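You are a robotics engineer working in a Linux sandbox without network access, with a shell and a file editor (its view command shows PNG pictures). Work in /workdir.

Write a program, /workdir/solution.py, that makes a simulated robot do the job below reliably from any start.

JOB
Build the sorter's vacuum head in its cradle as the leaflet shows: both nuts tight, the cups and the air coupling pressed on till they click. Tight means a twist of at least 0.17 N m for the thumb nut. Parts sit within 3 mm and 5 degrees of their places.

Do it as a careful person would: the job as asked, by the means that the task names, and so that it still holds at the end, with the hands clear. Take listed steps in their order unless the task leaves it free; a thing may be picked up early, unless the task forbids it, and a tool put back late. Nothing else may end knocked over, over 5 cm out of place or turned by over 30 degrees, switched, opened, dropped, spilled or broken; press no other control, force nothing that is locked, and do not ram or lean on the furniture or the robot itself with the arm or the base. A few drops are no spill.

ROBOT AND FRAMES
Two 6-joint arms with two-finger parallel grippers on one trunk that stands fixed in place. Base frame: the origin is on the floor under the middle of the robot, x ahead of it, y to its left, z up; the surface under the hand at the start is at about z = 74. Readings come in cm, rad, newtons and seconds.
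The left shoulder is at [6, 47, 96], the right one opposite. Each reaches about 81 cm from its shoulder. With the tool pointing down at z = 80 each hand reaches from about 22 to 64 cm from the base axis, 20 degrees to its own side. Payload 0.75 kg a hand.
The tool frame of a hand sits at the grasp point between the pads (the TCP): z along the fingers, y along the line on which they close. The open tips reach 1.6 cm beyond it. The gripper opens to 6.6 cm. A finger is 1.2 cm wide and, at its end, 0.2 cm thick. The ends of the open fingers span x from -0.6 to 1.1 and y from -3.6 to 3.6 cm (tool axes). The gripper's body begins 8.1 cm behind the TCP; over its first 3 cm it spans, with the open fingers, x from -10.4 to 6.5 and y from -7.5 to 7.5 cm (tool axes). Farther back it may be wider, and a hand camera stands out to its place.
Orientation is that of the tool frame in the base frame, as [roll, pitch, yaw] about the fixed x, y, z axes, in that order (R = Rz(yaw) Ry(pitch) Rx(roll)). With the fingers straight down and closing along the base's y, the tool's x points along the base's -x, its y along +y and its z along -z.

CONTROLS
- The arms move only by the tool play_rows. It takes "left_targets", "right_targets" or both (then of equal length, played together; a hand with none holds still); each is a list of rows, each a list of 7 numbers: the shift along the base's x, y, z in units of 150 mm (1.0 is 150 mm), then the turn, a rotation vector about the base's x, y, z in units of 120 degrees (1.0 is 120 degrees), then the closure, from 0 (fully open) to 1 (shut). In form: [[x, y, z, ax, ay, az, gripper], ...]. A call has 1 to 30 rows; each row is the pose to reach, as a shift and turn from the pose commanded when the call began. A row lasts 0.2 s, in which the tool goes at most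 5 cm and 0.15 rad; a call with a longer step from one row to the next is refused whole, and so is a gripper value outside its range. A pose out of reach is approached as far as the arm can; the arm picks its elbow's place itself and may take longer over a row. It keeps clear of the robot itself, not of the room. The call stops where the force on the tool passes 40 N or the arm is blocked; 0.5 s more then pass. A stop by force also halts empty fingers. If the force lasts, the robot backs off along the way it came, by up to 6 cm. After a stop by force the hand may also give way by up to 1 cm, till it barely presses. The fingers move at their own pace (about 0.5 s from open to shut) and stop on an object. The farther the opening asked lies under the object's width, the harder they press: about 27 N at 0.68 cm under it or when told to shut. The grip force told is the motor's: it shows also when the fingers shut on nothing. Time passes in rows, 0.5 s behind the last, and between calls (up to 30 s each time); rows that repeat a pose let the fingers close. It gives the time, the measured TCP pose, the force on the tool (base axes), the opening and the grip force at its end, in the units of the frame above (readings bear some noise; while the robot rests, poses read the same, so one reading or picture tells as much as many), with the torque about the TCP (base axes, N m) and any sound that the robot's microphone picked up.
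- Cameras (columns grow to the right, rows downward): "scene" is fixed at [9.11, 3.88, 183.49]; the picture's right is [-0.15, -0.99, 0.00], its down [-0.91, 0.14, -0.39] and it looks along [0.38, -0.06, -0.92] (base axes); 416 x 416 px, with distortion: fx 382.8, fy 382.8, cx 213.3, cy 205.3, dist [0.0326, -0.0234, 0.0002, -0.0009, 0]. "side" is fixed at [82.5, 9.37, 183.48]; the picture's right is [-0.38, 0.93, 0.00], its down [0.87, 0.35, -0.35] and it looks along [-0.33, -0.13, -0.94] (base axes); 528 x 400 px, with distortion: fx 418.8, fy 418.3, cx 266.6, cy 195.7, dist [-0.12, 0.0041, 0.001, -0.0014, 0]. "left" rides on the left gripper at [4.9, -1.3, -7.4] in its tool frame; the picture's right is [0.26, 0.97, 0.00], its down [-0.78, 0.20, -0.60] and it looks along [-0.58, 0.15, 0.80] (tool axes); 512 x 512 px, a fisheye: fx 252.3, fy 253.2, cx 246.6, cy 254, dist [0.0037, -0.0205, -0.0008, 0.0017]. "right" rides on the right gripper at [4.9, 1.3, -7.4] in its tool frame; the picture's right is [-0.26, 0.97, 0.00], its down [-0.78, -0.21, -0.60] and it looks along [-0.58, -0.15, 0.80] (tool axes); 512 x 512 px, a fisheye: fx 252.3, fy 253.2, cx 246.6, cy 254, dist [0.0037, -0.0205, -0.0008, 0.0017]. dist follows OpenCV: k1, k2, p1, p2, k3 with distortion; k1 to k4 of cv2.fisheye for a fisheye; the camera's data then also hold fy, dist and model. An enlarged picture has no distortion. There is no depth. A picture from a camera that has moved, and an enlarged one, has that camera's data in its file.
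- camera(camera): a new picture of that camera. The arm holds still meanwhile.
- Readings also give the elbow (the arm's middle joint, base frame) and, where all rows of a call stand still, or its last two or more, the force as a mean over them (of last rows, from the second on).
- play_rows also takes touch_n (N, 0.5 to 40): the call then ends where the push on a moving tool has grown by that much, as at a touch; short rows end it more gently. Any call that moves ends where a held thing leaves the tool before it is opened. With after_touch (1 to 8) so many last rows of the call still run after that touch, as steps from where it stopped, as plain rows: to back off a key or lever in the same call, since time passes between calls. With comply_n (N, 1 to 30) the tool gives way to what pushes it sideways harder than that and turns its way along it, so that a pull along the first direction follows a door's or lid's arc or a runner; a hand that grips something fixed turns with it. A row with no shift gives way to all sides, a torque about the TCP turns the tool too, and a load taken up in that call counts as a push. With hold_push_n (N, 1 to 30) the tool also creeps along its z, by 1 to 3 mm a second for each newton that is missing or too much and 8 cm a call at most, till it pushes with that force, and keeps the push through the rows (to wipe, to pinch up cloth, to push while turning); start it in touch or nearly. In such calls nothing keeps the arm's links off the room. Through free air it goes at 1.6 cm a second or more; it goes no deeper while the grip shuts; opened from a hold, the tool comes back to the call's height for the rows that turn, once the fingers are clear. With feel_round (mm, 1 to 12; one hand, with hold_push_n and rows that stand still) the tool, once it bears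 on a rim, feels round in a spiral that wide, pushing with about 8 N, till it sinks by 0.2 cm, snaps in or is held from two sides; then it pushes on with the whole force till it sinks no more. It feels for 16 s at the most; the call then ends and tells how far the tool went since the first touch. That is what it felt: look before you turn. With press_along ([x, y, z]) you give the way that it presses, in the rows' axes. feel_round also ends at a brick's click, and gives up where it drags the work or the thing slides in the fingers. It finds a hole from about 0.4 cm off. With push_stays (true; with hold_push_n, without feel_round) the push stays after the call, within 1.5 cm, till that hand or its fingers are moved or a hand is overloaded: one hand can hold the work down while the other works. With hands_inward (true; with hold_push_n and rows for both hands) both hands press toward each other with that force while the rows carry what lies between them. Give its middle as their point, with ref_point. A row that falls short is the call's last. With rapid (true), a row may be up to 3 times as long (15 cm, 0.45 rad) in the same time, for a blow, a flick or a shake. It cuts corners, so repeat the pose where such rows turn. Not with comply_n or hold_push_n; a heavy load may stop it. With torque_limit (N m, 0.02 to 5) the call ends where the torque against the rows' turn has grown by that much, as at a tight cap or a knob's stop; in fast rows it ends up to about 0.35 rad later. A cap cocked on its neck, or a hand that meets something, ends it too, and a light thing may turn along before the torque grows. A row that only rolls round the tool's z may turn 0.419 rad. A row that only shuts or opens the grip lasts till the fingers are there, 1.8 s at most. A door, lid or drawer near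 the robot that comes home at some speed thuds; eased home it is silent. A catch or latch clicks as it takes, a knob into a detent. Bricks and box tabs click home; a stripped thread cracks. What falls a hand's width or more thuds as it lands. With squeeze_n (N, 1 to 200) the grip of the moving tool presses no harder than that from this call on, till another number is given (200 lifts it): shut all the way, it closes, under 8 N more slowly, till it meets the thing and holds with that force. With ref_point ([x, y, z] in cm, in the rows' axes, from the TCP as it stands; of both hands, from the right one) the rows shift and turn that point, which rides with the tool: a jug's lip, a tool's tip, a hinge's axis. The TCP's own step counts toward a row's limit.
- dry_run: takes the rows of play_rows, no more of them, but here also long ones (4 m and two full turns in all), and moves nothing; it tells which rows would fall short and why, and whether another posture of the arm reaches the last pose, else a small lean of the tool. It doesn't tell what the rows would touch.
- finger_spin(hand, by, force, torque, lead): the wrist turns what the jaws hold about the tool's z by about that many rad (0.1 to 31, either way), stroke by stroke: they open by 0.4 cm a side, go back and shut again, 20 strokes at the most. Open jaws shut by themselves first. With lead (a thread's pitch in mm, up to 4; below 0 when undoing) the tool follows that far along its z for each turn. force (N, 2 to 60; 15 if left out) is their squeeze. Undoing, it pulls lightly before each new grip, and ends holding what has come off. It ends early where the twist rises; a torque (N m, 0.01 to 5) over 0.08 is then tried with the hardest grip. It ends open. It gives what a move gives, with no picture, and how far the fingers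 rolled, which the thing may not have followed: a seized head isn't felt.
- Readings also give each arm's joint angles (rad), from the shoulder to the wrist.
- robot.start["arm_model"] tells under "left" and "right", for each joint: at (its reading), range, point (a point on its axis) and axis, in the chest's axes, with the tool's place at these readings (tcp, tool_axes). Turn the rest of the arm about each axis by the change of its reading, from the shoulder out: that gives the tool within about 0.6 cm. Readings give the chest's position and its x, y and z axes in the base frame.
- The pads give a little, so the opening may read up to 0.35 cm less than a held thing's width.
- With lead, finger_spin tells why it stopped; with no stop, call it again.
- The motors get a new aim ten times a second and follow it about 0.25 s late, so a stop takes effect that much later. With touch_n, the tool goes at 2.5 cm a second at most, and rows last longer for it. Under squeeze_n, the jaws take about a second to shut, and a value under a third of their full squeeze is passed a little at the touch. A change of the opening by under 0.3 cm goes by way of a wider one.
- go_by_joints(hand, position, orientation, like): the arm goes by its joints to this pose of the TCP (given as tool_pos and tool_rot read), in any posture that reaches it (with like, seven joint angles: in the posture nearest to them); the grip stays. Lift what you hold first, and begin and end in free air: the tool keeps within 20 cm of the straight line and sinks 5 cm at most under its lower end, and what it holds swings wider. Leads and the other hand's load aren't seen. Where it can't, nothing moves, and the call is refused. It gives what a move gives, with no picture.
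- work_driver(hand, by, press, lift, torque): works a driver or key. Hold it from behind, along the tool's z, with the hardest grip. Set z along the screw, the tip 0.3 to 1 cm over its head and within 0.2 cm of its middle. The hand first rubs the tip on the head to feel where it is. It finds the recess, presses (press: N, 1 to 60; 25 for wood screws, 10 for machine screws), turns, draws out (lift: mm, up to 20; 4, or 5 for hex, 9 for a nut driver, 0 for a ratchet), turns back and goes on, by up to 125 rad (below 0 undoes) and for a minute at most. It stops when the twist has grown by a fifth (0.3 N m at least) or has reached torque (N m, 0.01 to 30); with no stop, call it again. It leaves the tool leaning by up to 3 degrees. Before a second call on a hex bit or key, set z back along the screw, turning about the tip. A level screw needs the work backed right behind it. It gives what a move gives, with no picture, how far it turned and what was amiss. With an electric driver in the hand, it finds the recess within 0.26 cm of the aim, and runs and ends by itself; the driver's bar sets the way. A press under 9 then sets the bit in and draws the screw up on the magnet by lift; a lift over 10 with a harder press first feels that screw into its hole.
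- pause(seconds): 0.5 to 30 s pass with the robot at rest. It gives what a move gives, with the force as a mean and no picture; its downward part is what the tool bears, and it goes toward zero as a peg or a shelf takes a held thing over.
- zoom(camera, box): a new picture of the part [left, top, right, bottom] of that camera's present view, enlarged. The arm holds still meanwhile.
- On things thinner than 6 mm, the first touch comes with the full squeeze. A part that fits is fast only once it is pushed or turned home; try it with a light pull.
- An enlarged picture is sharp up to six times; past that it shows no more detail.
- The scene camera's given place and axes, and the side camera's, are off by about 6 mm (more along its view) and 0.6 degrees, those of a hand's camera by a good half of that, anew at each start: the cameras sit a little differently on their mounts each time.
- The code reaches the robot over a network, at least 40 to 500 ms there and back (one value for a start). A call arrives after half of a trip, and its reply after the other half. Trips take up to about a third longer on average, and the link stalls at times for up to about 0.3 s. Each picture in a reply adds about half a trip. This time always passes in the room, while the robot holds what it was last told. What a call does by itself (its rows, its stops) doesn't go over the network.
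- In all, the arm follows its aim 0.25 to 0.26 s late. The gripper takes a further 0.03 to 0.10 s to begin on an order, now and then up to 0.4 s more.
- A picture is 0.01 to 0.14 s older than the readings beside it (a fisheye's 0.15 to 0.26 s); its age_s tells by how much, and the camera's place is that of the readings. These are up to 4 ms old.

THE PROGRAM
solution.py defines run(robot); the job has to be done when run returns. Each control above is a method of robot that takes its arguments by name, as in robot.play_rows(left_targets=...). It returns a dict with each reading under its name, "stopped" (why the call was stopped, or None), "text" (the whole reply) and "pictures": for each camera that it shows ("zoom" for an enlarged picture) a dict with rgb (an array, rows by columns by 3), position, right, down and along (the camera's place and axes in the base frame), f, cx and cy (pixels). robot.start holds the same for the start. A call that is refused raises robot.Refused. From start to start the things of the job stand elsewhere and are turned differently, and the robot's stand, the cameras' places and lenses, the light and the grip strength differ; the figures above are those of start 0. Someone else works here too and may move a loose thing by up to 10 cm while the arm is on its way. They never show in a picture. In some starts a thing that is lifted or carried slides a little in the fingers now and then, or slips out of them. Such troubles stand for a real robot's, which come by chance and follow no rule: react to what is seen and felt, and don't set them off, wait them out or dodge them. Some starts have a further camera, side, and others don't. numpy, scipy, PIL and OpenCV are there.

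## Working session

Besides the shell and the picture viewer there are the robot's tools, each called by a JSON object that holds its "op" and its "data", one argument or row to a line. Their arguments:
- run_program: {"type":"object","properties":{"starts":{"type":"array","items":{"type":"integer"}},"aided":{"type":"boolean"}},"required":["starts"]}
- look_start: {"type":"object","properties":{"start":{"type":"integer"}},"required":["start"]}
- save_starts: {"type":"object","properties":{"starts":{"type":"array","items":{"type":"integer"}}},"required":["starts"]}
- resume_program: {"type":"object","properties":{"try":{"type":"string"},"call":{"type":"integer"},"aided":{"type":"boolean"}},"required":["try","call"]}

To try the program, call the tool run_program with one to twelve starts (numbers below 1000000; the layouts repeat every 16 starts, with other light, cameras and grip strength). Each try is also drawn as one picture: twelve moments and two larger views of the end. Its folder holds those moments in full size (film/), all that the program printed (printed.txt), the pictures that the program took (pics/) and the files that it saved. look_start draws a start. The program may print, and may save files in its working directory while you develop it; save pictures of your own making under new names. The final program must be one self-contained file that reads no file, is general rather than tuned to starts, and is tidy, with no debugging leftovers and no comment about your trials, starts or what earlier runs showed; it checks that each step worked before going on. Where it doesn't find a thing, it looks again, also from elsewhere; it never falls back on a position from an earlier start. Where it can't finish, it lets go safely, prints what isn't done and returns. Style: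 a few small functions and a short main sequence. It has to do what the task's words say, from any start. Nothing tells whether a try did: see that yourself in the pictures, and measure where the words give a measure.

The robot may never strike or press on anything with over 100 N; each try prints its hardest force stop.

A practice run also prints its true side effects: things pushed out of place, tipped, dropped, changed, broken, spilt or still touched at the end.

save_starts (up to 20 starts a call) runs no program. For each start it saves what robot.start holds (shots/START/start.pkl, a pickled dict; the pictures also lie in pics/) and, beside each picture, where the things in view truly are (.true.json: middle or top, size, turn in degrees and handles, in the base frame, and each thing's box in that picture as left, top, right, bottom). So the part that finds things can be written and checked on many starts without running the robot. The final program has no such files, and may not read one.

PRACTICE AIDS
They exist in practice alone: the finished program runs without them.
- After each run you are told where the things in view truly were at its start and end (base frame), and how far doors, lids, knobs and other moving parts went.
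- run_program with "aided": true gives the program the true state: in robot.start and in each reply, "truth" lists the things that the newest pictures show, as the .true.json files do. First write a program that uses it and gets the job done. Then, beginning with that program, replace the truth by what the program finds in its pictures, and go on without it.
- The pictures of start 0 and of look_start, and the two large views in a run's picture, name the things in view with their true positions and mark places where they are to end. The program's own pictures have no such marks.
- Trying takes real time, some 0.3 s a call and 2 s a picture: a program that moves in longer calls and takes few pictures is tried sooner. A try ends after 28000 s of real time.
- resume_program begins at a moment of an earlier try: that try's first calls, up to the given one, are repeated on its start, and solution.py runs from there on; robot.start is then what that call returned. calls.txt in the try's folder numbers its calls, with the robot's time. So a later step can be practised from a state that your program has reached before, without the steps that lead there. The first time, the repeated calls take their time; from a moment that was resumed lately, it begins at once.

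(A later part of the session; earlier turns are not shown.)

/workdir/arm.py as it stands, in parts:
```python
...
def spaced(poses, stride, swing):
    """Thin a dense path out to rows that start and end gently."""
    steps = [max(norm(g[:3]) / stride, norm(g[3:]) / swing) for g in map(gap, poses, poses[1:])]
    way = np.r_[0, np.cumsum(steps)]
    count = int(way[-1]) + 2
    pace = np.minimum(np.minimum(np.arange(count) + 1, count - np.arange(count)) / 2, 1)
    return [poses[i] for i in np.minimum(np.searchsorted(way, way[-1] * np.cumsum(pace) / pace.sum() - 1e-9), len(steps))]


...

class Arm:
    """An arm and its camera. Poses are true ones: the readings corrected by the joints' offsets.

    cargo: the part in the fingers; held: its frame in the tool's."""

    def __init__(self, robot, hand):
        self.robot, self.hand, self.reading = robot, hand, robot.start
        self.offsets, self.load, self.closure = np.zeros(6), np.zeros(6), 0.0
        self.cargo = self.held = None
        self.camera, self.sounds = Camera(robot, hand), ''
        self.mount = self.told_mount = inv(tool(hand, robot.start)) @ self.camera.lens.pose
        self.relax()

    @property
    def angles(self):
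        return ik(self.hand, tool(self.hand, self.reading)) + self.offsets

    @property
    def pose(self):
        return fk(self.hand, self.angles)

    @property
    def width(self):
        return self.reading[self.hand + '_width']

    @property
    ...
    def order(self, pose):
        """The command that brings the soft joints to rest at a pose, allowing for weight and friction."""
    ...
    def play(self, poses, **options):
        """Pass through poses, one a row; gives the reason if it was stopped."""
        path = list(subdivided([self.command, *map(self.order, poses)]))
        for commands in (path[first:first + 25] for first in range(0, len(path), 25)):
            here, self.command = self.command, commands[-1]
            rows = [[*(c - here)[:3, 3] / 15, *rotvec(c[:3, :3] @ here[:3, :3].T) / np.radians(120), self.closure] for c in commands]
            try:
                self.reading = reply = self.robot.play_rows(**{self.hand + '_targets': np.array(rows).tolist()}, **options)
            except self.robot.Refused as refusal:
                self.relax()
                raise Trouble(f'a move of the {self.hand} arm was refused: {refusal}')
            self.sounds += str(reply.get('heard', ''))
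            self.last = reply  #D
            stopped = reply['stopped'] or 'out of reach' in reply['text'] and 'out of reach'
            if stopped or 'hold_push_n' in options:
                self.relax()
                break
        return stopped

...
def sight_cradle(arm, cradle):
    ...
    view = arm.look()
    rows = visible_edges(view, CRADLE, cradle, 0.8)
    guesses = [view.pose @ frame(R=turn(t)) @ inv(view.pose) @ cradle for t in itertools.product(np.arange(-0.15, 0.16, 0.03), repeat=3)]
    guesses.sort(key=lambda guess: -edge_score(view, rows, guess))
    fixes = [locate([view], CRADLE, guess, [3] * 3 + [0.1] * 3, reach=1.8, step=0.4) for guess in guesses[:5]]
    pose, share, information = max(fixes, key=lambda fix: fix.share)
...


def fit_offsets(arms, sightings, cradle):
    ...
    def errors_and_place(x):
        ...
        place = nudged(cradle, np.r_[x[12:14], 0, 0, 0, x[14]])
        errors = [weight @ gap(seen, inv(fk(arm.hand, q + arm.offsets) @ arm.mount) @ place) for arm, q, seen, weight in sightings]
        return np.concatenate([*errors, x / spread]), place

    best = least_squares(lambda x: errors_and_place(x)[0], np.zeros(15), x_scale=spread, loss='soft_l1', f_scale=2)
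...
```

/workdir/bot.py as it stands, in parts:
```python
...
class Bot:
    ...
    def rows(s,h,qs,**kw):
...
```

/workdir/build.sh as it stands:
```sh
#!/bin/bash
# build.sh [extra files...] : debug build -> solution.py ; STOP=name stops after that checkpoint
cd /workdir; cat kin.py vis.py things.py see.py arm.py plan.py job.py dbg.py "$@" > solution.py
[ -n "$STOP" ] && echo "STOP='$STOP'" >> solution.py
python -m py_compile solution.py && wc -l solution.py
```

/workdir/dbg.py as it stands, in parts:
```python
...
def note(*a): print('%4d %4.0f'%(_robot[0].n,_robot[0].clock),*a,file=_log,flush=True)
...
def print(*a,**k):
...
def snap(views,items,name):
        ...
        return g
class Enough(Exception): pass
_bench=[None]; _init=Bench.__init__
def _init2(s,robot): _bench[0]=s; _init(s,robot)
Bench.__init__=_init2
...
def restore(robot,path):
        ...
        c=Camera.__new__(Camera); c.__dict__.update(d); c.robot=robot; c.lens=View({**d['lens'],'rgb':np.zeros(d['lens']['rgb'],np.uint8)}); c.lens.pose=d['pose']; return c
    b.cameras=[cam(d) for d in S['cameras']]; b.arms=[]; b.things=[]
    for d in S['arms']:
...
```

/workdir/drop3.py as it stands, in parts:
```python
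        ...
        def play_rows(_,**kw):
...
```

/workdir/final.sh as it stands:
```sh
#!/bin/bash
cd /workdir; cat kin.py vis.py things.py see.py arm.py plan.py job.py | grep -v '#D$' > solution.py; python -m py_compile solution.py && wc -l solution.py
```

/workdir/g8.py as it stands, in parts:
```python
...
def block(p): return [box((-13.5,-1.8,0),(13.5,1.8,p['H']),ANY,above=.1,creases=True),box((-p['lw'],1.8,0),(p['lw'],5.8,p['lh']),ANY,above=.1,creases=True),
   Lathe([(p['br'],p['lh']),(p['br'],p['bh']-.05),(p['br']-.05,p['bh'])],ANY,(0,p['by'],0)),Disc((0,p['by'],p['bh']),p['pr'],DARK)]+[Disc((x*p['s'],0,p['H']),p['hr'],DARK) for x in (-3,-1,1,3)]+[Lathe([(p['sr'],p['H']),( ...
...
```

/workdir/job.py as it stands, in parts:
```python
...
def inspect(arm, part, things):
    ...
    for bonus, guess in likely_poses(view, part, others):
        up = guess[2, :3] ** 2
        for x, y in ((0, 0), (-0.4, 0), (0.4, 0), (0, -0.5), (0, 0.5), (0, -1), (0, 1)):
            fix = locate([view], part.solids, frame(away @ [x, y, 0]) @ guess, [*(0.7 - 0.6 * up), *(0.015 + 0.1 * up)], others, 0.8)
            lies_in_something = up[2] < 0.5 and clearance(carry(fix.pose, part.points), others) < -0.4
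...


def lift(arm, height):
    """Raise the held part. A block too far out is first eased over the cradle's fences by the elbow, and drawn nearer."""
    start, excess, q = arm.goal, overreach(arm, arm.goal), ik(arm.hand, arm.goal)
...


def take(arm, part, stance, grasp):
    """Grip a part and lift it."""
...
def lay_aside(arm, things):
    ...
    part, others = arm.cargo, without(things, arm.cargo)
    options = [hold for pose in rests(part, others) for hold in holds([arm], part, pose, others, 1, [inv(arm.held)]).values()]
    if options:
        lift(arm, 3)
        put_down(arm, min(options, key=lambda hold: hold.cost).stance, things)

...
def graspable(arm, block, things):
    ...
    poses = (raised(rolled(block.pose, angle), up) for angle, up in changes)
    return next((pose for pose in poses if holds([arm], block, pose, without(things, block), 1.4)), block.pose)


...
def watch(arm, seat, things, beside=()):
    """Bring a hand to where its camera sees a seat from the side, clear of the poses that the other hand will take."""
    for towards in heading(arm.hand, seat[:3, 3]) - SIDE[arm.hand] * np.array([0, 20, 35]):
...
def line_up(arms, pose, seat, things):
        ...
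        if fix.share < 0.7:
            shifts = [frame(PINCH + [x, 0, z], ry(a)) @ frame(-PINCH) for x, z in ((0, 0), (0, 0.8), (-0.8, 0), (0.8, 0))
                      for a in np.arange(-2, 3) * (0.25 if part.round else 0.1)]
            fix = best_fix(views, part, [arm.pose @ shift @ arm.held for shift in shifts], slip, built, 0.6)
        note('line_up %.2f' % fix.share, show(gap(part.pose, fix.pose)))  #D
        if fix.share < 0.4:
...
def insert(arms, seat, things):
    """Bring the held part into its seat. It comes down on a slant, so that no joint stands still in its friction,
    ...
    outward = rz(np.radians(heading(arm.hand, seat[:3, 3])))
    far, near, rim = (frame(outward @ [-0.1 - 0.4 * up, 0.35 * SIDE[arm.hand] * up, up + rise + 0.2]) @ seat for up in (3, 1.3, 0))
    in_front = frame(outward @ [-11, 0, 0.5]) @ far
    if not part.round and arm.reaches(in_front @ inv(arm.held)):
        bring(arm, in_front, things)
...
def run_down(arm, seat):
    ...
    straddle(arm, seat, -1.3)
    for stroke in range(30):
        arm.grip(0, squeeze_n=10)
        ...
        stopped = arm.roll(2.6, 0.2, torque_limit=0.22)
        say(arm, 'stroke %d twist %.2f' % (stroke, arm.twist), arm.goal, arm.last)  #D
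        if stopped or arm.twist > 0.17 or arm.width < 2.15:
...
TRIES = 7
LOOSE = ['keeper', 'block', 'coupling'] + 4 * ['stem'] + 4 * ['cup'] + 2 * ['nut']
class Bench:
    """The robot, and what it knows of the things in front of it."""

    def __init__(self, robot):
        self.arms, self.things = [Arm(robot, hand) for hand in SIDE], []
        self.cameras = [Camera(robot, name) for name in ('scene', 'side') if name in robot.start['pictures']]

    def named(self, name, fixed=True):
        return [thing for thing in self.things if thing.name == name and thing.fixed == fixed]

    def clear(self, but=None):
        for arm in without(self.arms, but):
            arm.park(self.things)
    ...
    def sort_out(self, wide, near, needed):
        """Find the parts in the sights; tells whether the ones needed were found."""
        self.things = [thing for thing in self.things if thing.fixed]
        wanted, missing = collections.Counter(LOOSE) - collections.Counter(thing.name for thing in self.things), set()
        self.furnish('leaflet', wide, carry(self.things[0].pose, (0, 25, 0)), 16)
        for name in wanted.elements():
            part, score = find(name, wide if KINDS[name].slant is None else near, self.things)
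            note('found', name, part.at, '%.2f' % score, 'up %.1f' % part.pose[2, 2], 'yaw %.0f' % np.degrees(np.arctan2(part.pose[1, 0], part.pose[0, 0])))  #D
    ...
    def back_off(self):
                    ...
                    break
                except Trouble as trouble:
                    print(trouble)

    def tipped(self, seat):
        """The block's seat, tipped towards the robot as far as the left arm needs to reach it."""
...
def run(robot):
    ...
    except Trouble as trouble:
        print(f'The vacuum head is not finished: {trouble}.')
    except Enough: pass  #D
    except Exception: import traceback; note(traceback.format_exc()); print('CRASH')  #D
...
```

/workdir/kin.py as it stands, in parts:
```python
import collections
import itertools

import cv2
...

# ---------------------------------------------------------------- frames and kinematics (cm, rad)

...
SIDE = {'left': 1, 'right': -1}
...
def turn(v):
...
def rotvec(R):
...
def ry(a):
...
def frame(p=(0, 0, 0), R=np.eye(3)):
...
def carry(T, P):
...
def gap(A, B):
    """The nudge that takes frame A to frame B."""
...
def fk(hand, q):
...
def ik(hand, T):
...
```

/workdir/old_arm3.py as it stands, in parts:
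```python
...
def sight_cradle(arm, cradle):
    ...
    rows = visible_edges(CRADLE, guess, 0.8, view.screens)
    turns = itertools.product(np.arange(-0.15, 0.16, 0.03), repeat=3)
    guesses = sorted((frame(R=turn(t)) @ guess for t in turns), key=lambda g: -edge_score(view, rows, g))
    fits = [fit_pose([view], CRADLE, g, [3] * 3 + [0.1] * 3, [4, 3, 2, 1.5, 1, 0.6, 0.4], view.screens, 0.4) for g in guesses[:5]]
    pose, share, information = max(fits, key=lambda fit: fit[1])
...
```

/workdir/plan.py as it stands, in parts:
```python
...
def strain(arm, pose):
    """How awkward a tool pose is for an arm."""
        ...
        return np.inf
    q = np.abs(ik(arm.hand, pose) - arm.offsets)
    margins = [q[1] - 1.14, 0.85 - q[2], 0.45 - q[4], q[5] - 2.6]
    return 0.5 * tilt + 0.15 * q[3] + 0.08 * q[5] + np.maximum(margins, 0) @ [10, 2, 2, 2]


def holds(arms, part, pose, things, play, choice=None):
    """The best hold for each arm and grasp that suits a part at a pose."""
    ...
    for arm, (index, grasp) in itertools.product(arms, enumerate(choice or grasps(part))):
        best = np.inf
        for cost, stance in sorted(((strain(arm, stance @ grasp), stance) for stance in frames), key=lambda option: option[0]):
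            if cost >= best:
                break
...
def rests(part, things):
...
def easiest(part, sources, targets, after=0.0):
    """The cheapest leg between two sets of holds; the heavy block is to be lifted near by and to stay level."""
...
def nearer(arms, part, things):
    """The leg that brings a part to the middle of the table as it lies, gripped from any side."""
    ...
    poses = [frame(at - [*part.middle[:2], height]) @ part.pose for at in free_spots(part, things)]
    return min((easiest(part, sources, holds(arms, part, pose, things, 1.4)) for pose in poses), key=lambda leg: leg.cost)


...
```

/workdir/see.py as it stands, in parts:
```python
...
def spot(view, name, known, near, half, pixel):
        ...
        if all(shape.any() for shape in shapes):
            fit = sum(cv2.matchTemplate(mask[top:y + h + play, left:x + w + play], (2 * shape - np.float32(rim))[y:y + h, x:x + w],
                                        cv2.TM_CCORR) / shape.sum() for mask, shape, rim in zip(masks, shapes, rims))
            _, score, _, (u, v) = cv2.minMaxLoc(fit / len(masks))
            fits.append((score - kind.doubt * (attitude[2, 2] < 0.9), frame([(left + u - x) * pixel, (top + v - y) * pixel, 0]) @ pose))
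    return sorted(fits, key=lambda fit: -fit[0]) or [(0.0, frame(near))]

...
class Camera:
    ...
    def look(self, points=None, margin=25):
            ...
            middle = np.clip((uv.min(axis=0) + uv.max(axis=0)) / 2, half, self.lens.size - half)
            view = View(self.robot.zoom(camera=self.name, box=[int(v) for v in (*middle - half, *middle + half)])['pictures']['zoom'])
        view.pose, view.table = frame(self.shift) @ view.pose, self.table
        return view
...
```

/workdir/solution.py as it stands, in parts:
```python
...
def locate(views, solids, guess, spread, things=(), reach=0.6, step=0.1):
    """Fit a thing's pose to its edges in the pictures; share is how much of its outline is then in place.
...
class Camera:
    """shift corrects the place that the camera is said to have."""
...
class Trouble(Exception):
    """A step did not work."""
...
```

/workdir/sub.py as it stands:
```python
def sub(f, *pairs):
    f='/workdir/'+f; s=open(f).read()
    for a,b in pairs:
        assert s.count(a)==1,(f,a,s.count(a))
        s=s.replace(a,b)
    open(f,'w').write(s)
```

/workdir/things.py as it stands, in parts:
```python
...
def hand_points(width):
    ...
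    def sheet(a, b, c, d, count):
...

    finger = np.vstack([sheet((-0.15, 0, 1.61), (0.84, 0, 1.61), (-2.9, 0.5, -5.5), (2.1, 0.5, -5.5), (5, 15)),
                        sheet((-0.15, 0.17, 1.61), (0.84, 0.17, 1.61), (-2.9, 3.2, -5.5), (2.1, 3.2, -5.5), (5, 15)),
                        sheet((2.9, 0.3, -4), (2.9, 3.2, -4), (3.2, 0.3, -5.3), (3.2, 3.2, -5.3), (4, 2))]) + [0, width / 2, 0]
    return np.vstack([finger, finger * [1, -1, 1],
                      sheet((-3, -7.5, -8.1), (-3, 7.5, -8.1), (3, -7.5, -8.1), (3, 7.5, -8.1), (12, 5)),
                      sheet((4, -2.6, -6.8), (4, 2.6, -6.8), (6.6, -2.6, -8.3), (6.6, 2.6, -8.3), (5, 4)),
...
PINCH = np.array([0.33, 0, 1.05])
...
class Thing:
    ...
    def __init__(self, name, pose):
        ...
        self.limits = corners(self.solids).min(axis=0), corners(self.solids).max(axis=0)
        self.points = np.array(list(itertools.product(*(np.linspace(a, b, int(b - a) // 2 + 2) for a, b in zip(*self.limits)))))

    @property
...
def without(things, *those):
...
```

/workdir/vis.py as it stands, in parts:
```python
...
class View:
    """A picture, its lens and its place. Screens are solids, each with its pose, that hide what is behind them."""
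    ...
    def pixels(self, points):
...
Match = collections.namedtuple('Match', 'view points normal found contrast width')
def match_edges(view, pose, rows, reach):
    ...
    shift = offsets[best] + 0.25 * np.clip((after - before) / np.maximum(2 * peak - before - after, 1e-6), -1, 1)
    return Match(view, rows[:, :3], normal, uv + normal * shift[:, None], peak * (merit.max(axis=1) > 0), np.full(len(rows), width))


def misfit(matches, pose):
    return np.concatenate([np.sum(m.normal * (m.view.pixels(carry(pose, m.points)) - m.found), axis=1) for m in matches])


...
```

```bash
cd /workdir && grep -n -E "found|furnish|route|inspect|!!|cradle" runs/041_start35/log.txt | cut -c1-200 | head -75
```

```text
9:  29   68 cradle [57.2 -0.5 74. ] [array([-0.3 , -0.25,  0.  ]), array([-0.3,  0. ,  0. ])] [array([-0.2, -0.1,  0.1, -0.7, -1.7,  0.9]), array([-0.7, -0. , -0.1,  0.8,  1.1, -0.9])]
10:  47   68 furnish leaflet [74.7  -2.78 74.  ] 0.82
11:  47   68 found keeper [63.25 32.75 75.6 ] 0.93 up 1.0 yaw 90
12:  47   68 found block [41.   30.25 74.  ] 0.88 up 1.0 yaw -66
13:  47   68 found coupling [ 64.1 -51.1  74. ] 0.67 up 1.0 yaw 0
14:  47   68 found stem [ 63.6 -37.5  74.4] 0.63 up 1.0 yaw 0
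15:  47   68 furnish rack [ 63.35 -33.    74.  ] 0.76
16:  47   68 found stem [ 63.3 -23.9  74.4] 0.64 up 1.0 yaw 0
17:  47   68 found stem [ 63.3 -28.4  74.4] 0.62 up 1.0 yaw 0
18:  47   68 found stem [ 63.6 -33.5  74.4] 0.57 up 1.0 yaw 0
19:  47   68 found cup [42.5 -6.1 74. ] 0.94 up 1.0 yaw 0
20:  47   68 found cup [51.4 -2.5 74. ] 0.93 up 1.0 yaw 0
21:  47   68 found cup [ 69.5 -16.8  74. ] 0.95 up 1.0 yaw 0
22:  47   68 found cup [ 55.7 -43.5  74. ] 0.95 up 1.0 yaw 0
23:  47   68 found nut [ 55.5 -32.1  74. ] 0.90 up 1.0 yaw 0
24:  47   68 found nut [ 44.2 -42.5  74. ] 0.89 up 1.0 yaw 0
26:  47   68 route block [41.   30.25 74.  ] left tilt 40 [ -4.  27. 134. -95.  35. -30.] -> [57.19 -0.5  75.8 ] [ -32.   68.   39.  -40.   52. -101.] True 4.6
27:  49   79 inspect block [0.11 -0.22 -0.09 | -0.1 0.1 -0.1] 1.04^
39:  69  106 route coupling [ 64.1 -51.1  74. ] right tilt 45 [ 11.  62.  53. -48.  73. 109.] -> [61.53 -0.42 76.62] [40. 63. 46. -0. 26. -0.] True 3.0
40:  74  122 inspect coupling [-0.86 0.70 -0.28 | 0.8 0.3 0.0] 0.93^ 0.26L 0.24L 0.22L 0.22L
53:  95  156 route stem [ 63.6 -37.5  74.4] right tilt 50 [  -6.   59.   59.   55.   70. -111.] -> [57.21  6.53 75.97] [ 45.  66.  43.  10.  22. -12.] True 3.1
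54:  98  168 inspect stem [-0.49 0.75 0.01 | 0.4 0.8 -0.0] 0.37^ 0.28^ 0.26^
55:  98  168 !! the stem is not where it was; trying again
59: 125  198 found keeper [63.25 32.75 75.6 ] 0.93 up 1.0 yaw 90
60: 125  198 found stem [ 64.  -37.5  74.4] 0.63 up 1.0 yaw 0
61: 125  198 found stem [ 63.3 -23.9  74.4] 0.65 up 1.0 yaw 0
62: 125  198 found stem [ 63.3 -28.4  74.4] 0.62 up 1.0 yaw 0
63: 125  198 found stem [ 63.6 -33.5  74.4] 0.57 up 1.0 yaw 0
64: 125  198 found cup [42.5 -6.1 74. ] 0.94 up 1.0 yaw 0
65: 125  198 found cup [51.4 -2.5 74. ] 0.93 up 1.0 yaw 0
66: 125  198 found cup [ 69.5 -16.8  74. ] 0.94 up 1.0 yaw 0
67: 125  198 found cup [ 55.7 -43.5  74. ] 0.95 up 1.0 yaw 0
68: 125  198 found nut [ 44.2 -42.5  74. ] 0.89 up 1.0 yaw 0
69: 125  198 found nut [ 55.5 -32.1  74. ] 0.90 up 1.0 yaw 0
70: 125  198 route stem [ 64.  -37.5  74.4] right tilt 50 [  -6.   60.   57.   54.   70. -110.] -> [57.21  6.53 75.97] [ 45.  66.  43.  10.  22. -12.] True 3.1
71: 127  209 inspect stem [-0.08 0.45 0.02 | -0.2 -0.4 -0.0] 0.27^ 0.26^ 0.25^
72: 127  209 !! the stem is not where it was; trying again
76: 154  238 found keeper [63.25 32.75 75.6 ] 0.92 up 1.0 yaw 90
77: 154  238 found stem [ 63.5 -37.6  74.4] 0.63 up 1.0 yaw 0
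78: 154  238 found stem [ 63.3 -23.9  74.4] 0.64 up 1.0 yaw 0
79: 154  238 found stem [ 63.6 -28.9  74.4] 0.59 up 1.0 yaw 0
80: 154  238 found stem [ 63.6 -33.6  74.4] 0.56 up 1.0 yaw 0
81: 154  238 found cup [42.5 -6.1 74. ] 0.94 up 1.0 yaw 0
82: 154  238 found cup [51.4 -2.5 74. ] 0.93 up 1.0 yaw 0
83: 154  238 found cup [ 69.5 -16.8  74. ] 0.95 up 1.0 yaw 0
84: 154  238 found cup [ 55.7 -43.5  74. ] 0.95 up 1.0 yaw 0
85: 154  238 found nut [ 44.2 -42.5  74. ] 0.90 up 1.0 yaw 0
86: 154  238 found nut [ 55.5 -32.1  74. ] 0.89 up 1.0 yaw 0
87: 154  238 route stem [ 63.5 -37.6  74.4] right tilt 50 [  -7.   59.   60.   55.   70. -111.] -> [57.21  6.53 75.97] [ 45.  66.  43.  10.  22. -12.] True 3.1
88: 156  249 inspect stem [-0.36 0.77 0.08 | 0.2 -0.7 -0.0] 1.01^
103: 179  279 route stem [ 63.3 -23.9  74.4] right tilt 40 [ 30.  48.  76. -50.  33.  77.] -> [57.16  1.93 75.98] [45. 61. 47. -6. 32.  8.] True 2.5
104: 182  289 inspect stem [-0.61 0.36 0.04 | 0.1 -0.1 -0.0] 0.98^ 0.95^ 0.92^ 0.90^ 0.90^
116: 202  316 route stem [ 63.6 -28.9  74.4] right tilt 30 [ 19.  45.  79. -10.  27.  17.] -> [57.1  -2.67 75.98] [41. 58. 48. -1. 44.  2.] True 2.1
117: 205  326 inspect stem [-0.86 0.60 0.23 | 0.3 -0.9 -0.0] 1.03^ 0.98^ 0.58^ 0.51L 0.51L
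129: 225  354 route stem [ 63.6 -33.6  74.4] right tilt 25 [14. 44. 78. -3. 33.  6.] -> [57.05 -7.27 75.98] [38. 54. 55.  1. 46. -3.] True 2.0
130: 228  365 inspect stem [-1.05 1.07 0.12 | 0.3 -0.4 -0.0] 1.00^ 0.28L 0.16L 0.15L 0.14^
131: 228  365 route stem [ 62.55 -32.53  74.52] right tilt 25 [15. 43. 81. -4. 31.  8.] -> [57.05 -7.27 75.98] [38. 54. 55.  1. 46. -3.] True 2.0
132: 230  367 inspect stem [0.04 0.11 0.21 | -0.0 -0.3 -0.0] 1.05^ 1.00^ 0.42L 0.42L 0.13L
144: 251  395 route keeper [63.25 32.75 75.6 ] left tilt 33 [  5.  63.  48. -34.  75. -74.] -> [57.13 -0.37 77.78] [ -29.   65.   41.  -33.   62. -105.] True 4.5
145: 256  410 inspect keeper [0.34 -0.21 0.21 | -0.3 0.2 -0.6] 1.04^
160: 279  442 route nut [ 55.5 -32.1  74. ] right tilt 0 [17. 48. 73.  0. 60. -3.] -> [39.  0. 74.] [55. 61. 46.  0. 73. -5.] False 3.4
161: 283  457 inspect nut [-0.06 0.06 0.01 | 0.3 0.2 -0.0] 1.06^ 1.00^ 0.56U 0.56U 0.55U
165: 296  474 route nut [39.  0. 74.] left tilt 15 [-54.  49.  72.  -2.  45.   7.] -> [57.27 11.43 78.87] [-34.  56.  48.  -2.  61.   6.] True 1.8
166: 301  489 inspect nut [-0.08 -0.02 -0.13 | 0.1 0.7 0.0] 1.02^ 0.96^ 0.53U 0.52U 0.52U
201: 424  696 route nut [ 44.2 -42.5  74. ] right tilt 15 [  1.  25. 121.  26.  27. -71.] -> [ 56.99 -12.17  78.89] [34. 54. 51.  2. 60. -7.] True 1.9
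202: 428  708 inspect nut [-0.21 0.08 -0.04 | -0.1 0.5 0.0] 1.02^ 0.96^ 0.36L 0.36L 0.22L
236: 547  899 route cup [42.5 -6.1 74. ] left tilt 25 [-55.  57.  57.  -3.  41.   7.] -> [57.22  6.53 80.57] [-38.  53.  51.  -1.  51.   2.] True 2.0
237: 551  909 inspect cup [0.11 0.38 -0.07 | -0.5 -0.2 0.0] 1.03^ 0.97^ 0.17L 0.16L 0.16L
250: 571  938 route cup [ 69.5 -16.8  74. ] right tilt 40 [ 24.  64.  50.   8.  27. -11.] -> [57.16  1.93 80.58] [45. 58. 47. -5. 35.  8.] True 2.3
251: 575  951 inspect cup [-0.31 0.27 -0.18 | 0.4 -0.2 0.0] 1.00^ 0.94^ 0.32L 0.31L 0.31L
264: 595  978 route cup [ 55.7 -43.5  74. ] right tilt 30 [  -4.   60.   54.   21.   89. -139.] -> [57.11 -2.67 80.58] [41. 56. 47. -1. 47.  1.] True 2.3
265: 598  991 inspect cup [-0.62 0.81 -0.23 | 0.3 0.5 0.0] 0.97^ 0.90^ 0.28L 0.27L 0.25L
278: 618 1021 route cup [51.4 -2.5 74. ] right tilt 25 [ 50.  62.  46. -23.  57.  61.] -> [57.05 -7.27 80.58] [ 36.  53.  53.   8.  51. -17.] True 2.3
279: 621 1031 inspect cup [0.21 0.62 0.07 | 0.5 -0.5 -0.0] 1.03^ 0.97^ 0.20L 0.18L 0.18L
292: 642 1061 !! The vacuum head is built.
```

```bash
cd /workdir && grep -n -E "found stem|furnish|route|inspect|!!|cradle|heard" runs/041_start39/log.txt | cut -c1-200 | head -75
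```

```text
9:  29   76 cradle [56.84  0.22 74.  ] [array([-0.66,  1.72,  0.  ]), array([-1.16, -1.28,  0.  ])] [array([-1. ,  0.2, -0. ,  3.8,  0.4,  0.2]), array([ 0.8,  0.3, -0.4, -1.5,  0.1,  0.7])]
10:  47   76 furnish leaflet [74.09 10.42 74.  ] 0.80
14:  47   76 found stem [ 63.3 -23.3  74.4] 0.60 up 1.0 yaw 0
15:  47   76 furnish rack [ 62.3 -32.8  74. ] 0.79
16:  47   76 found stem [ 70.24 -30.37  74.69] 0.51 up -0.1 yaw 15
17:  47   76 found stem [ 63.3 -37.1  74.4] 0.61 up 1.0 yaw 0
18:  47   76 found stem [ 63.4 -28.   74.4] 0.58 up 1.0 yaw 0
26:  47   76 route block [42.5 42.  74. ] left tilt 0 [ -8.  26. 116.  -0.  39.  31.] -> [33.  6. 74.] [-57.  42.  83.  -0.  55.  93.] False 6.1
27:  49   93 inspect block [-0.68 -0.40 -0.09 | -0.4 0.5 -1.5] 1.00^
31:  62  116 route block [33.  6. 74.] left tilt 40 [-39.  54.  70. -38.  76. -52.] -> [56.83  0.22 75.7 ] [ -32.   68.   39.  -40.   55. -102.] True 4.4
32:  65  124 inspect block [0.09 -0.07 0.04 | -0.0 0.3 -0.0] 0.99^
44:  85  156 route coupling [ 47.1 -24.   74. ] right tilt 45 [ 42.  60.  57. -32.  96. 139.] -> [61.15  0.17 76.61] [41. 64. 45. -1. 27.  2.] True 3.0
45:  90  173 inspect coupling [0.99 0.86 -0.05 | 0.1 -0.3 0.0] 0.91^ 0.27L 0.26L 0.25L 0.23L
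46:  90  173 route coupling [ 48.09 -23.14  73.95] right tilt 45 [ 42.  64.  50. -32.  98. 137.] -> [61.15  0.17 76.61] [41. 64. 45. -1. 27.  2.] True 3.0
47:  92  176 inspect coupling [0.01 0.05 0.02 | -0.1 -0.0 0.0] 0.94^ 0.93^ 0.93^ 0.88^ 0.88^
54: 106  208 heard snap
55: 107  209 pressed r [0.33 -0.07 -0.09 | -0.3 -0.9 0.2] F [ 1  1 -2] w 1.65 went: [0.11, 0.13, -0.08] / heard: snap / stopped in row 3 (right): SANK
60: 113  215 route stem [ 63.3 -23.3  74.4] right tilt 50 [ 37.  62.  53. -56.  64. 102.] -> [56.77  7.09 75.95] [ 46.  66.  42.   8.  22. -10.] True 3.1
61: 116  227 inspect stem [-0.33 0.52 0.08 | -0.1 -0.7 -0.0] 1.00^ 0.95^ 0.38L 0.34L 0.34L
73: 136  261 route stem [ 63.4 -28.   74.4] right tilt 40 [ 26.  45.  83. -53.  28.  78.] -> [56.76  2.49 75.95] [45. 61. 47. -6. 33.  9.] True 2.5
74: 139  273 inspect stem [-0.57 0.78 0.15 | 0.1 0.1 -0.0] 1.01^ 0.94^ 0.37L 0.36L 0.36L
86: 159  305 route stem [ 63.3 -37.1  74.4] right tilt 30 [ 14.  42.  84. -25.  28.  44.] -> [56.75 -2.11 75.96] [42. 59. 47. -1. 44.  2.] True 2.2
87: 162  317 inspect stem [-0.33 0.85 0.18 | -0.1 -1.1 -0.0] 1.06^ 0.98^ 0.48L 0.46L 0.46L
99: 182  350 route stem [ 70.24 -30.37  74.69] right tilt 13 [14. 64. 44.  0. 60. -1.] -> [ 38.37 -30.34  74.69] [ 35.  35. 102. -10.  53. 147.] False 5.8
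100: 185  364 inspect stem [-6.21 -1.34 0.01 | 0.2 -0.2 167.8] 0.23L 0.23L 0.16L 0.12L 0.12L
101: 185  364 !! the stem is not where it was; trying again
106: 213  398 found stem [ 70.24 -30.37  74.69] 0.51 up -0.1 yaw 15
113: 213  398 route stem [ 70.24 -30.37  74.69] right tilt 13 [14. 64. 44.  0. 60. -1.] -> [ 38.37 -30.34  74.69] [ 35.  35. 102. -10.  53. 147.] False 5.8
114: 216  418 inspect stem [-6.21 -1.43 0.01 | 0.2 -0.0 165.9] 0.23L 0.22L 0.13L 0.11L 0.10L
115: 216  418 !! the stem is not where it was; trying again
120: 244  451 found stem [ 70.24 -30.37  74.69] 0.51 up -0.1 yaw 15
127: 244  451 route stem [ 70.24 -30.37  74.69] right tilt 13 [14. 64. 44.  0. 60. -1.] -> [ 38.37 -30.34  74.69] [ 35.  35. 102. -10.  53. 147.] False 5.8
128: 247  472 inspect stem [-6.40 -1.38 -0.01 | 0.3 -0.1 166.3] 0.24L 0.24L 0.12L 0.12L 0.11L
129: 247  472 !! the stem is not where it was; trying again
134: 275  506 found stem [ 70.24 -30.37  74.69] 0.51 up -0.1 yaw 15
142: 293  550 found stem [ 62.9 -32.   74.4] 0.57 up 1.0 yaw 0
149: 293  550 route stem [ 62.9 -32.   74.4] right tilt 25 [16. 44. 79. -4. 33.  9.] -> [56.74 -6.71 75.97] [38. 54. 55.  1. 46. -2.] True 2.0
150: 295  564 inspect stem [0.07 0.28 0.24 | 0.2 -1.0 -0.0] 1.04^ 0.97^ 0.40L 0.39L 0.39L
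162: 316  598 route keeper [62.75 32.75 75.6 ] left tilt 33 [  5.  62.  51. -34.  74. -73.] -> [56.76  0.19 77.76] [ -28.   62.   46.  -34.   60. -104.] True 4.3
163: 321  613 inspect keeper [0.14 0.65 -0.07 | -0.1 0.2 -0.2] 0.96^ 0.96^ 0.95^
175: 341  647 route nut [50.5 -6.  74. ] left tilt 45 [-57.  65.  49.  46.  36. -69.] -> [56.79 11.99 78.84] [-46.  49.  72.  56.  45. -92.] True 3.0
176: 345  664 inspect nut [-0.13 -0.14 0.05 | -0.3 -0.6 -0.0] 0.64^ 0.63^ 0.63^ 0.57^ 0.57^
210: 462  880 route nut [ 49.  -28.7  74. ] right tilt 15 [ 23.  33. 104.  -2.  28.   5.] -> [ 56.72 -11.61  78.88] [35. 54. 51. -2. 60.  6.] True 1.8
211: 466  892 inspect nut [0.90 1.04 -0.04 | -0.6 0.6 0.0] 1.04^ 0.98^ 0.42L 0.41L 0.41L
212: 466  892 route nut [ 49.9  -27.66  73.96] right tilt 14 [ 24.  35. 100.  -3.  31.   7.] -> [ 56.72 -11.61  78.88] [35. 54. 51. -2. 60.  6.] True 1.8
213: 468  895 inspect nut [0.01 0.02 -0.01 | 0.5 0.1 -0.0] 1.03^ 0.96^ 0.56U 0.56U 0.55U
247: 583 1119 route cup [ 54.7 -35.2  74. ] right tilt 50 [ 31.  59.  66. -46.  82. 129.] -> [56.78  7.09 80.55] [46. 63. 42.  7. 25. -9.] True 3.0
248: 587 1135 inspect cup [-0.05 -0.14 -0.02 | -0.2 -0.3 -0.0] 1.00^ 0.94^ 0.20L 0.19L 0.19L
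255: 601 1166 heard snap
256: 602 1168 pressed r [0.54 0.04 -0.06 | 0.0 -2.2 -0.3] F [-1  0 -2] w 2.65 went: [0.22, 0.31, -0.13] / heard: snap / stopped in row 3 (right): SANK
261: 608 1173 route cup [ 68.  -16.3  74. ] right tilt 40 [ 23.  62.  53.  23.  28. -34.] -> [56.76  2.49 80.55] [ 43.  59.  46.   8.  36. -12.] True 2.4
262: 611 1184 inspect cup [0.19 0.22 -0.05 | 0.3 -0.0 0.0] 1.03^ 0.97^ 0.38L 0.37L 0.37L
269: 624 1210 heard snap
270: 625 1211 pressed r [0.57 0.01 -0.01 | 0.4 -2.5 -0.3] F [10  0  1] w 2.54 went: [0.29, 0.26, -0.13] / heard: snap / stopped in row 3 (right): SANK
275: 631 1217 route cup [ 39.2 -40.1  74. ] right tilt 30 [ 24.  34. 108. -24.  63. 150.] -> [56.75 -2.11 80.56] [42. 57. 46. -1. 47.  2.] True 2.4
276: 635 1233 inspect cup [-0.09 0.02 -0.02 | -0.4 -0.0 0.0] 1.01^ 0.95^ 0.22L 0.21L 0.21L
283: 649 1263 heard snap
284: 650 1264 pressed r [0.53 -0.03 -0.25 | -0.1 -2.1 0.1] F [10 -1  3] w 2.46 went: [0.43, 0.4, -0.13] / heard: snap / stopped in row 3 (right): SANK
289: 656 1269 route cup [52.  -0.6 74. ] right tilt 30 [ 51.  62.  49. -26.  49.  55.] -> [56.74 -6.71 80.57] [38. 49. 62.  1. 40. -3.] True 3.2
290: 659 1281 inspect cup [0.02 -0.24 -0.06 | 0.1 -0.6 0.0] 1.01^ 0.95^ 0.25L 0.25L 0.25L
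297: 672 1310 heard snap
298: 673 1311 pressed r [0.47 -0.02 -0.05 | -0.4 -1.7 0.2] F [ 6  0 -1] w 2.46 went: [0.31, 0.14, -0.11] / heard: snap / stopped in row 3 (right): SANK
303: 679 1316 !! The vacuum head is built.
```

```bash
cd /workdir && mkdir -p keep/s046 && cp kin.py vis.py things.py see.py arm.py plan.py job.py dbg.py keep/s046/ && cat > /tmp/ed1.py <<'E'
import sys; sys.path.insert(0,'/workdir')
from sub import sub
sub('kin.py',
("import collections\nimport itertools\n", '''"""Builds the sorter's vacuum head: block, air coupling, stems, keeper, thumb nuts and cups, in the leaflet's order.

The room's cameras find the parts by their paint. Each part is then measured from close by, gripped, lined up over its
seat under the cameras of both hands, pressed home and measured again. Lengths are in cm, angles in rad unless told.
"""
import collections
import itertools
'''),
("frames and kinematics (cm, rad)", "frames and kinematics"))
sub('vis.py',
("""    return Match(view, rows[:, :3], normal, uv + normal * shift[:, None], peak * (merit.max(axis=1) > 0), np.full(len(rows), width))
""","""    found = uv + normal * shift[:, None]
    return Match(view, rows[:, :3], normal, found, peak * (merit.max(axis=1) > 0), np.full(len(rows), width))
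"""),
("""    return np.concatenate([np.sum(m.normal * (m.view.pixels(carry(pose, m.points)) - m.found), axis=1) for m in matches])
""","""    errors = (m.normal * (m.view.pixels(carry(pose, m.points)) - m.found) for m in matches)
    return np.concatenate([error.sum(axis=1) for error in errors])
"""))
sub('things.py',
("""    finger = np.vstack([sheet((-0.15, 0, 1.61), (0.84, 0, 1.61), (-2.9, 0.5, -5.5), (2.1, 0.5, -5.5), (5, 15)),
                        sheet((-0.15, 0.17, 1.61), (0.84, 0.17, 1.61), (-2.9, 3.2, -5.5), (2.1, 3.2, -5.5), (5, 15)),
                        sheet((2.9, 0.3, -4), (2.9, 3.2, -4), (3.2, 0.3, -5.3), (3.2, 3.2, -5.3), (4, 2))]) + [0, width / 2, 0]
""","""    finger = np.vstack([sheet((-0.15, 0, 1.61), (0.84, 0, 1.61), (-2.9, 0.5, -5.5), (2.1, 0.5, -5.5), (5, 15)),
                        sheet((-0.15, 0.17, 1.61), (0.84, 0.17, 1.61), (-2.9, 3.2, -5.5), (2.1, 3.2, -5.5), (5, 15)),
                        sheet((2.9, 0.3, -4), (2.9, 3.2, -4), (3.2, 0.3, -5.3), (3.2, 3.2, -5.3), (4, 2))])
    finger += [0, width / 2, 0]
"""),
("""        self.points = np.array(list(itertools.product(*(np.linspace(a, b, int(b - a) // 2 + 2) for a, b in zip(*self.limits)))))
""","""        ticks = [np.linspace(low, high, int(high - low) // 2 + 2) for low, high in zip(*self.limits)]
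        self.points = np.array(list(itertools.product(*ticks)))
"""))
sub('see.py',
("""            fit = sum(cv2.matchTemplate(mask[top:y + h + play, left:x + w + play], (2 * shape - np.float32(rim))[y:y + h, x:x + w],
                                        cv2.TM_CCORR) / shape.sum() for mask, shape, rim in zip(masks, shapes, rims))
            _, score, _, (u, v) = cv2.minMaxLoc(fit / len(masks))
            fits.append((score - kind.doubt * (attitude[2, 2] < 0.9), frame([(left + u - x) * pixel, (top + v - y) * pixel, 0]) @ pose))
""","""            area, outline = np.s_[top:y + h + play, left:x + w + play], np.s_[y:y + h, x:x + w]
            fit = sum(cv2.matchTemplate(mask[area], (2 * shape - np.float32(rim))[outline], cv2.TM_CCORR) / shape.sum()
                      for mask, shape, rim in zip(masks, shapes, rims))
            _, score, _, (u, v) = cv2.minMaxLoc(fit / len(masks))
            shift = frame([(left + u - x) * pixel, (top + v - y) * pixel, 0])
            fits.append((score - kind.doubt * (attitude[2, 2] < 0.9), shift @ pose))
"""),
("""            view = View(self.robot.zoom(camera=self.name, box=[int(v) for v in (*middle - half, *middle + half)])['pictures']['zoom'])
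""","""            window = [int(v) for v in (*middle - half, *middle + half)]
            view = View(self.robot.zoom(camera=self.name, box=window)['pictures']['zoom'])
"""))
sub('arm.py',
("""    return [poses[i] for i in np.minimum(np.searchsorted(way, way[-1] * np.cumsum(pace) / pace.sum() - 1e-9), len(steps))]
""","""    picks = np.searchsorted(way, way[-1] * np.cumsum(pace) / pace.sum() - 1e-9)
    return [poses[i] for i in np.minimum(picks, len(steps))]
"""),
("""            rows = [[*(c - here)[:3, 3] / 15, *rotvec(c[:3, :3] @ here[:3, :3].T) / np.radians(120), self.closure] for c in commands]
            try:
                self.reading = reply = self.robot.play_rows(**{self.hand + '_targets': np.array(rows).tolist()}, **options)
""","""            rows = [row(here, command, self.closure) for command in commands]
            try:
                self.reading = reply = self.robot.play_rows(**{self.hand + '_targets': rows}, **options)
"""),
("""class Arm:
""","""def row(start, goal, closure):
    shift, swing = (goal - start)[:3, 3], rotvec(goal[:3, :3] @ start[:3, :3].T)
    return np.r_[shift / 15, swing / np.radians(120), closure].tolist()


class Arm:
"""),
("""    guesses = [view.pose @ frame(R=turn(t)) @ inv(view.pose) @ cradle for t in itertools.product(np.arange(-0.15, 0.16, 0.03), repeat=3)]
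""","""    turns = itertools.product(np.arange(-0.15, 0.16, 0.03), repeat=3)
    guesses = [view.pose @ frame(R=turn(t)) @ inv(view.pose) @ cradle for t in turns]
"""),
("""        errors = [weight @ gap(seen, inv(fk(arm.hand, q + arm.offsets) @ arm.mount) @ place) for arm, q, seen, weight in sightings]
""","""        errors = [weight @ gap(seen, inv(fk(arm.hand, q + arm.offsets) @ arm.mount) @ place)
                  for arm, q, seen, weight in sightings]
"""))
sub('plan.py',
("""    q = np.abs(ik(arm.hand, pose) - arm.offsets)
    margins = [q[1] - 1.14, 0.85 - q[2], 0.45 - q[4], q[5] - 2.6]
    return 0.5 * tilt + 0.15 * q[3] + 0.08 * q[5] + np.maximum(margins, 0) @ [10, 2, 2, 2]
""","""    q = np.abs(ik(arm.hand, pose) - arm.offsets)
    margins = [q[0] - 1.12, q[1] - 1.14, 0.85 - q[2], 0.45 - q[4], q[5] - 2.6]
    return 0.5 * tilt + 0.15 * q[3] + 0.08 * q[5] + np.maximum(margins, 0) @ [15, 10, 2, 2, 2]
"""),
("""        best = np.inf
        for cost, stance in sorted(((strain(arm, stance @ grasp), stance) for stance in frames), key=lambda option: option[0]):
""","""        best, options = np.inf, [(strain(arm, stance @ grasp), stance) for stance in frames]
        for cost, stance in sorted(options, key=lambda option: option[0]):
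"""),
("""    return min((easiest(part, sources, holds(arms, part, pose, things, 1.4)) for pose in poses), key=lambda leg: leg.cost)
""","""    legs = [easiest(part, sources, holds(arms, part, pose, things, 1.4)) for pose in poses]
    return min(legs, key=lambda leg: leg.cost)
"""))
sub('job.py',
("""        up = guess[2, :3] ** 2
""","""        up = guess[2, :3] ** 2
        spread = [*(0.7 - 0.6 * up), *(0.015 + 0.1 * up)]
"""),
("frame(away @ [x, y, 0]) @ guess, [*(0.7 - 0.6 * up), *(0.015 + 0.1 * up)], others, 0.8)","frame(away @ [x, y, 0]) @ guess, spread, others, 0.8)"),
('''"""Raise the held part. A block too far out is first eased over the cradle's fences by the elbow, and drawn nearer."""''',
 '''"""Raise the held part. A block too far out is first eased over the cradle's fences and drawn nearer."""'''),
("""    options = [hold for pose in rests(part, others) for hold in holds([arm], part, pose, others, 1, [inv(arm.held)]).values()]
""","""    options = [hold for pose in rests(part, others)
               for hold in holds([arm], part, pose, others, 1, [inv(arm.held)]).values()]
"""),
("""    return next((pose for pose in poses if holds([arm], block, pose, without(things, block), 1.4)), block.pose)
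""","""    return next((pose for pose in poses if holds([arm], block, pose, without(things, block), 1.4)), block.pose)
"""),
('''"""Bring a hand to where its camera sees a seat from the side, clear of the poses that the other hand will take."""''',
 '''"""Bring a hand to where its camera sees a seat from the side, clear of the other hand's poses beside it."""'''),
("""            shifts = [frame(PINCH + [x, 0, z], ry(a)) @ frame(-PINCH) for x, z in ((0, 0), (0, 0.8), (-0.8, 0), (0.8, 0))
                      for a in np.arange(-2, 3) * (0.25 if part.round else 0.1)]
""","""            shifts = [frame(PINCH + [x, 0, z], ry(a)) @ frame(-PINCH)
                      for x, z in ((0, 0), (0, 0.8), (-0.8, 0), (0.8, 0))
                      for a in np.arange(-2, 3) * (0.25 if part.round else 0.1)]
"""),
("""    far, near, rim = (frame(outward @ [-0.1 - 0.4 * up, 0.35 * SIDE[arm.hand] * up, up + rise + 0.2]) @ seat for up in (3, 1.3, 0))
""","""    far, near, rim = (frame(outward @ [-0.1 - 0.4 * up, 0.35 * SIDE[arm.hand] * up, up + rise + 0.2]) @ seat
                      for up in (3, 1.3, 0))
"""))
E
python /tmp/ed1.py && ./final.sh && awk 'length>120 {print FNR": "length": "$0}' solution.py
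```

```text
1516 solution.py
1110: 122:     changes = sorted(itertools.product(np.arange(16) * 0.05, (0, 0.5, 2.6)), key=lambda change: 4 * change[0] + change[1])
1150: 121:     fix = max((locate(views, part.solids, guess, spread, things, reach) for guess in guesses), key=lambda fix: fix.share)
```

```bash
cd /workdir && cat > /tmp/ed2.py <<'E'
import sys; sys.path.insert(0,'/workdir')
from sub import sub
sub('job.py',
("""    changes = sorted(itertools.product(np.arange(16) * 0.05, (0, 0.5, 2.6)), key=lambda change: 4 * change[0] + change[1])
""","""    changes = sorted(itertools.product(np.arange(16) * 0.05, (0, 0.5, 2.6)), key=lambda change: np.dot(change, (4, 1)))
"""),
("""    fix = max((locate(views, part.solids, guess, spread, things, reach) for guess in guesses), key=lambda fix: fix.share)
    snap(views, [(part.solids, fix.pose), tuple(_built)], 'measure')  #D
    return fix
""","""    fixes = [locate(views, part.solids, guess, spread, things, reach) for guess in guesses]
    snap(views, [(part.solids, max(fixes, key=lambda fix: fix.share).pose), tuple(_built)], 'measure')  #D
    return max(fixes, key=lambda fix: fix.share)
"""),
('''    """The robot, and what it knows of the things in front of it."""
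''','''    """The robot, and what it knows of the things in front of it.

    faults: what makes a step fail; a refused call or a fit that has no solution does so too."""
'''),
("""        self.cameras = [Camera(robot, name) for name in ('scene', 'side') if name in robot.start['pictures']]
""","""        self.cameras = [Camera(robot, name) for name in ('scene', 'side') if name in robot.start['pictures']]
        self.faults = (Trouble, robot.Refused, ValueError, cv2.error)
"""),
("""    def clear(self, but=None):
""","""    def to_do(self):
        \"\"\"How many parts of each name are still to be fitted.\"\"\"
        return collections.Counter(LOOSE) - collections.Counter(thing.name for thing in self.things if thing.fixed)

    def clear(self, but=None):
"""),
("""        self.things = [thing for thing in self.things if thing.fixed]
        wanted, missing = collections.Counter(LOOSE) - collections.Counter(thing.name for thing in self.things), set()
""","""        self.things, missing = [thing for thing in self.things if thing.fixed], set()
"""),
("        for name in wanted.elements():\n","        for name in self.to_do().elements():\n"),
("""                except Trouble as trouble:
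                    print(trouble)
""","""                except self.faults as trouble:
                    print(trouble)
"""),
("""            except Trouble as trouble:
                if troubles == TRIES - 1:
                    raise
""","""            except self.faults as trouble:
                if not isinstance(trouble, Trouble): import traceback; note(traceback.format_exc())  #D
                if troubles == TRIES - 1:
                    raise Trouble(trouble)
"""),
("""        print(f'The vacuum head is not finished: {trouble}.')
""","""        parts = ', '.join(f'{count} x {name}' for name, count in bench.to_do().items())
        print(f'The vacuum head is not finished: {trouble}. Not fitted: {parts}.')
"""))
sub('dbg.py',("b.arms=[]; b.things=[]","b.arms=[]; b.things=[]; b.faults=(Trouble,robot.Refused,ValueError,cv2.error)"))
E
python /tmp/ed2.py && ./final.sh && awk 'length>120 {print FNR": "length": "$0}' solution.py; python - <<'E'
import ast,re,collections
src=open('/workdir/solution.py').read(); t=ast.parse(src)
names=collections.Counter(re.findall(r'[A-Za-z_]\w*',src))
defs=[]
for n in ast.walk(t):
    if isinstance(n,(ast.FunctionDef,ast.ClassDef)): defs.append(n.name)
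    if isinstance(n,ast.Name) and isinstance(n.ctx,ast.Store): defs.append(n.id)
    if isinstance(n,ast.Attribute) and isinstance(n.ctx,ast.Store): defs.append(n.attr)
    if isinstance(n,ast.alias): defs.append(n.asname or n.name)
print('used once:',sorted({d for d in defs if names[d]<2}))
# unused locals and arguments
for f in ast.walk(t):
    if isinstance(f,ast.FunctionDef):
        st={n.id for n in ast.walk(f) if isinstance(n,ast.Name) and isinstance(n.ctx,ast.Store)}|{a.arg for a in f.args.args}
        ld={n.id for n in ast.walk(f) if isinstance(n,ast.Name) and isinstance(n.ctx,ast.Load)}
        u=st-ld-{'_','self'}
        if u: print(f.name,u)
        if f.end_lineno-f.lineno>24: print('long',f.name,f.end_lineno-f.lineno)
# undefined globals
import builtins
g={}; exec(compile(src,'s','exec'),g)
import symtable
def walk(s):
    for y in s.get_symbols():
        if y.is_global() and y.is_referenced() and y.get_name() not in g and not hasattr(builtins,y.get_name()): print('undefined',y.get_name(),s.get_name())
    for c in s.get_children(): walk(c)
walk(symtable.symtable(src,'s','exec'))
E
```

```text
1523 solution.py
used once: ['force', 'stroke']
long insert 27
run_down {'stroke'}
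hides {'eye'}
outline {'eye'}
undefined x top
undefined y top
undefined half top
undefined across top
undefined cut top
undefined z top
```

```bash
cd /workdir && cat > /tmp/ed3.py <<'E'
import sys; sys.path.insert(0,'/workdir')
from sub import sub
sub('arm.py',("""    @property
    def force(self):
        return np.array(self.reading[self.hand + '_wrist_force'])

""",""))
sub('dbg.py',("class Enough(Exception): pass\n","class Enough(Exception): pass\nArm.force=property(lambda s: np.array(s.reading[s.hand+'_wrist_force']))\n"))
sub('job.py',("for stroke in range(30):","for _ in range(30):"),("% (stroke, arm.twist)","% (_, arm.twist)"))
E
python /tmp/ed3.py && ./final.sh && tail -45 solution.py && ./build.sh
```

```text
1519 solution.py
        if not part or FITS[name].clicks or not sits(part, seat):
            part = self.deliver([part] if part else self.named(name, fixed=False), seat)
        if name == 'nut':
            self.screw_down(part, seat)
        part.pose, part.fixed = part.pose if name == 'block' else seat, True
        return part

    def persist(self, step, *arguments):
        """Do a step, backing off and beginning anew after a trouble; the step is told how many there were."""
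        for troubles in range(TRIES):
            try:
                return step(troubles, *arguments)
            except self.faults as trouble:
                if troubles == TRIES - 1:
                    raise Trouble(trouble)
                print(f'{trouble}; trying again')
                self.back_off()

    def fit(self, name, base, at):
        """Bring a part of this name to its seat on a base, and see that it is there."""
        return self.persist(self.mount, name, base.pose @ frame(at))


def build(bench):
    cradle = bench.persist(bench.set_up)
    block = bench.fit('block', cradle, (0, 0, PLATE))
    bench.fit('coupling', block, (0, PORT, 1.45))
    for x in HOLES:
        bench.fit('stem', block, (x, 0, 0.8))
    bench.fit('keeper', block, (0, 0, BLOCK_TOP))
    for x in STUDS:
        bench.fit('nut', block, (x, 0, KEEPER_TOP))
    for x in HOLES:
        bench.fit('cup', block, (x, 0, 5.4))


def run(robot):
    bench = Bench(robot)
    try:
        build(bench)
        print('The vacuum head is built.')
    except Trouble as trouble:
        parts = ', '.join(f'{count} x {name}' for name, count in bench.to_do().items())
        print(f'The vacuum head is not finished: {trouble}. Not fitted: {parts}.')
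    bench.back_off()
1637 solution.py
```

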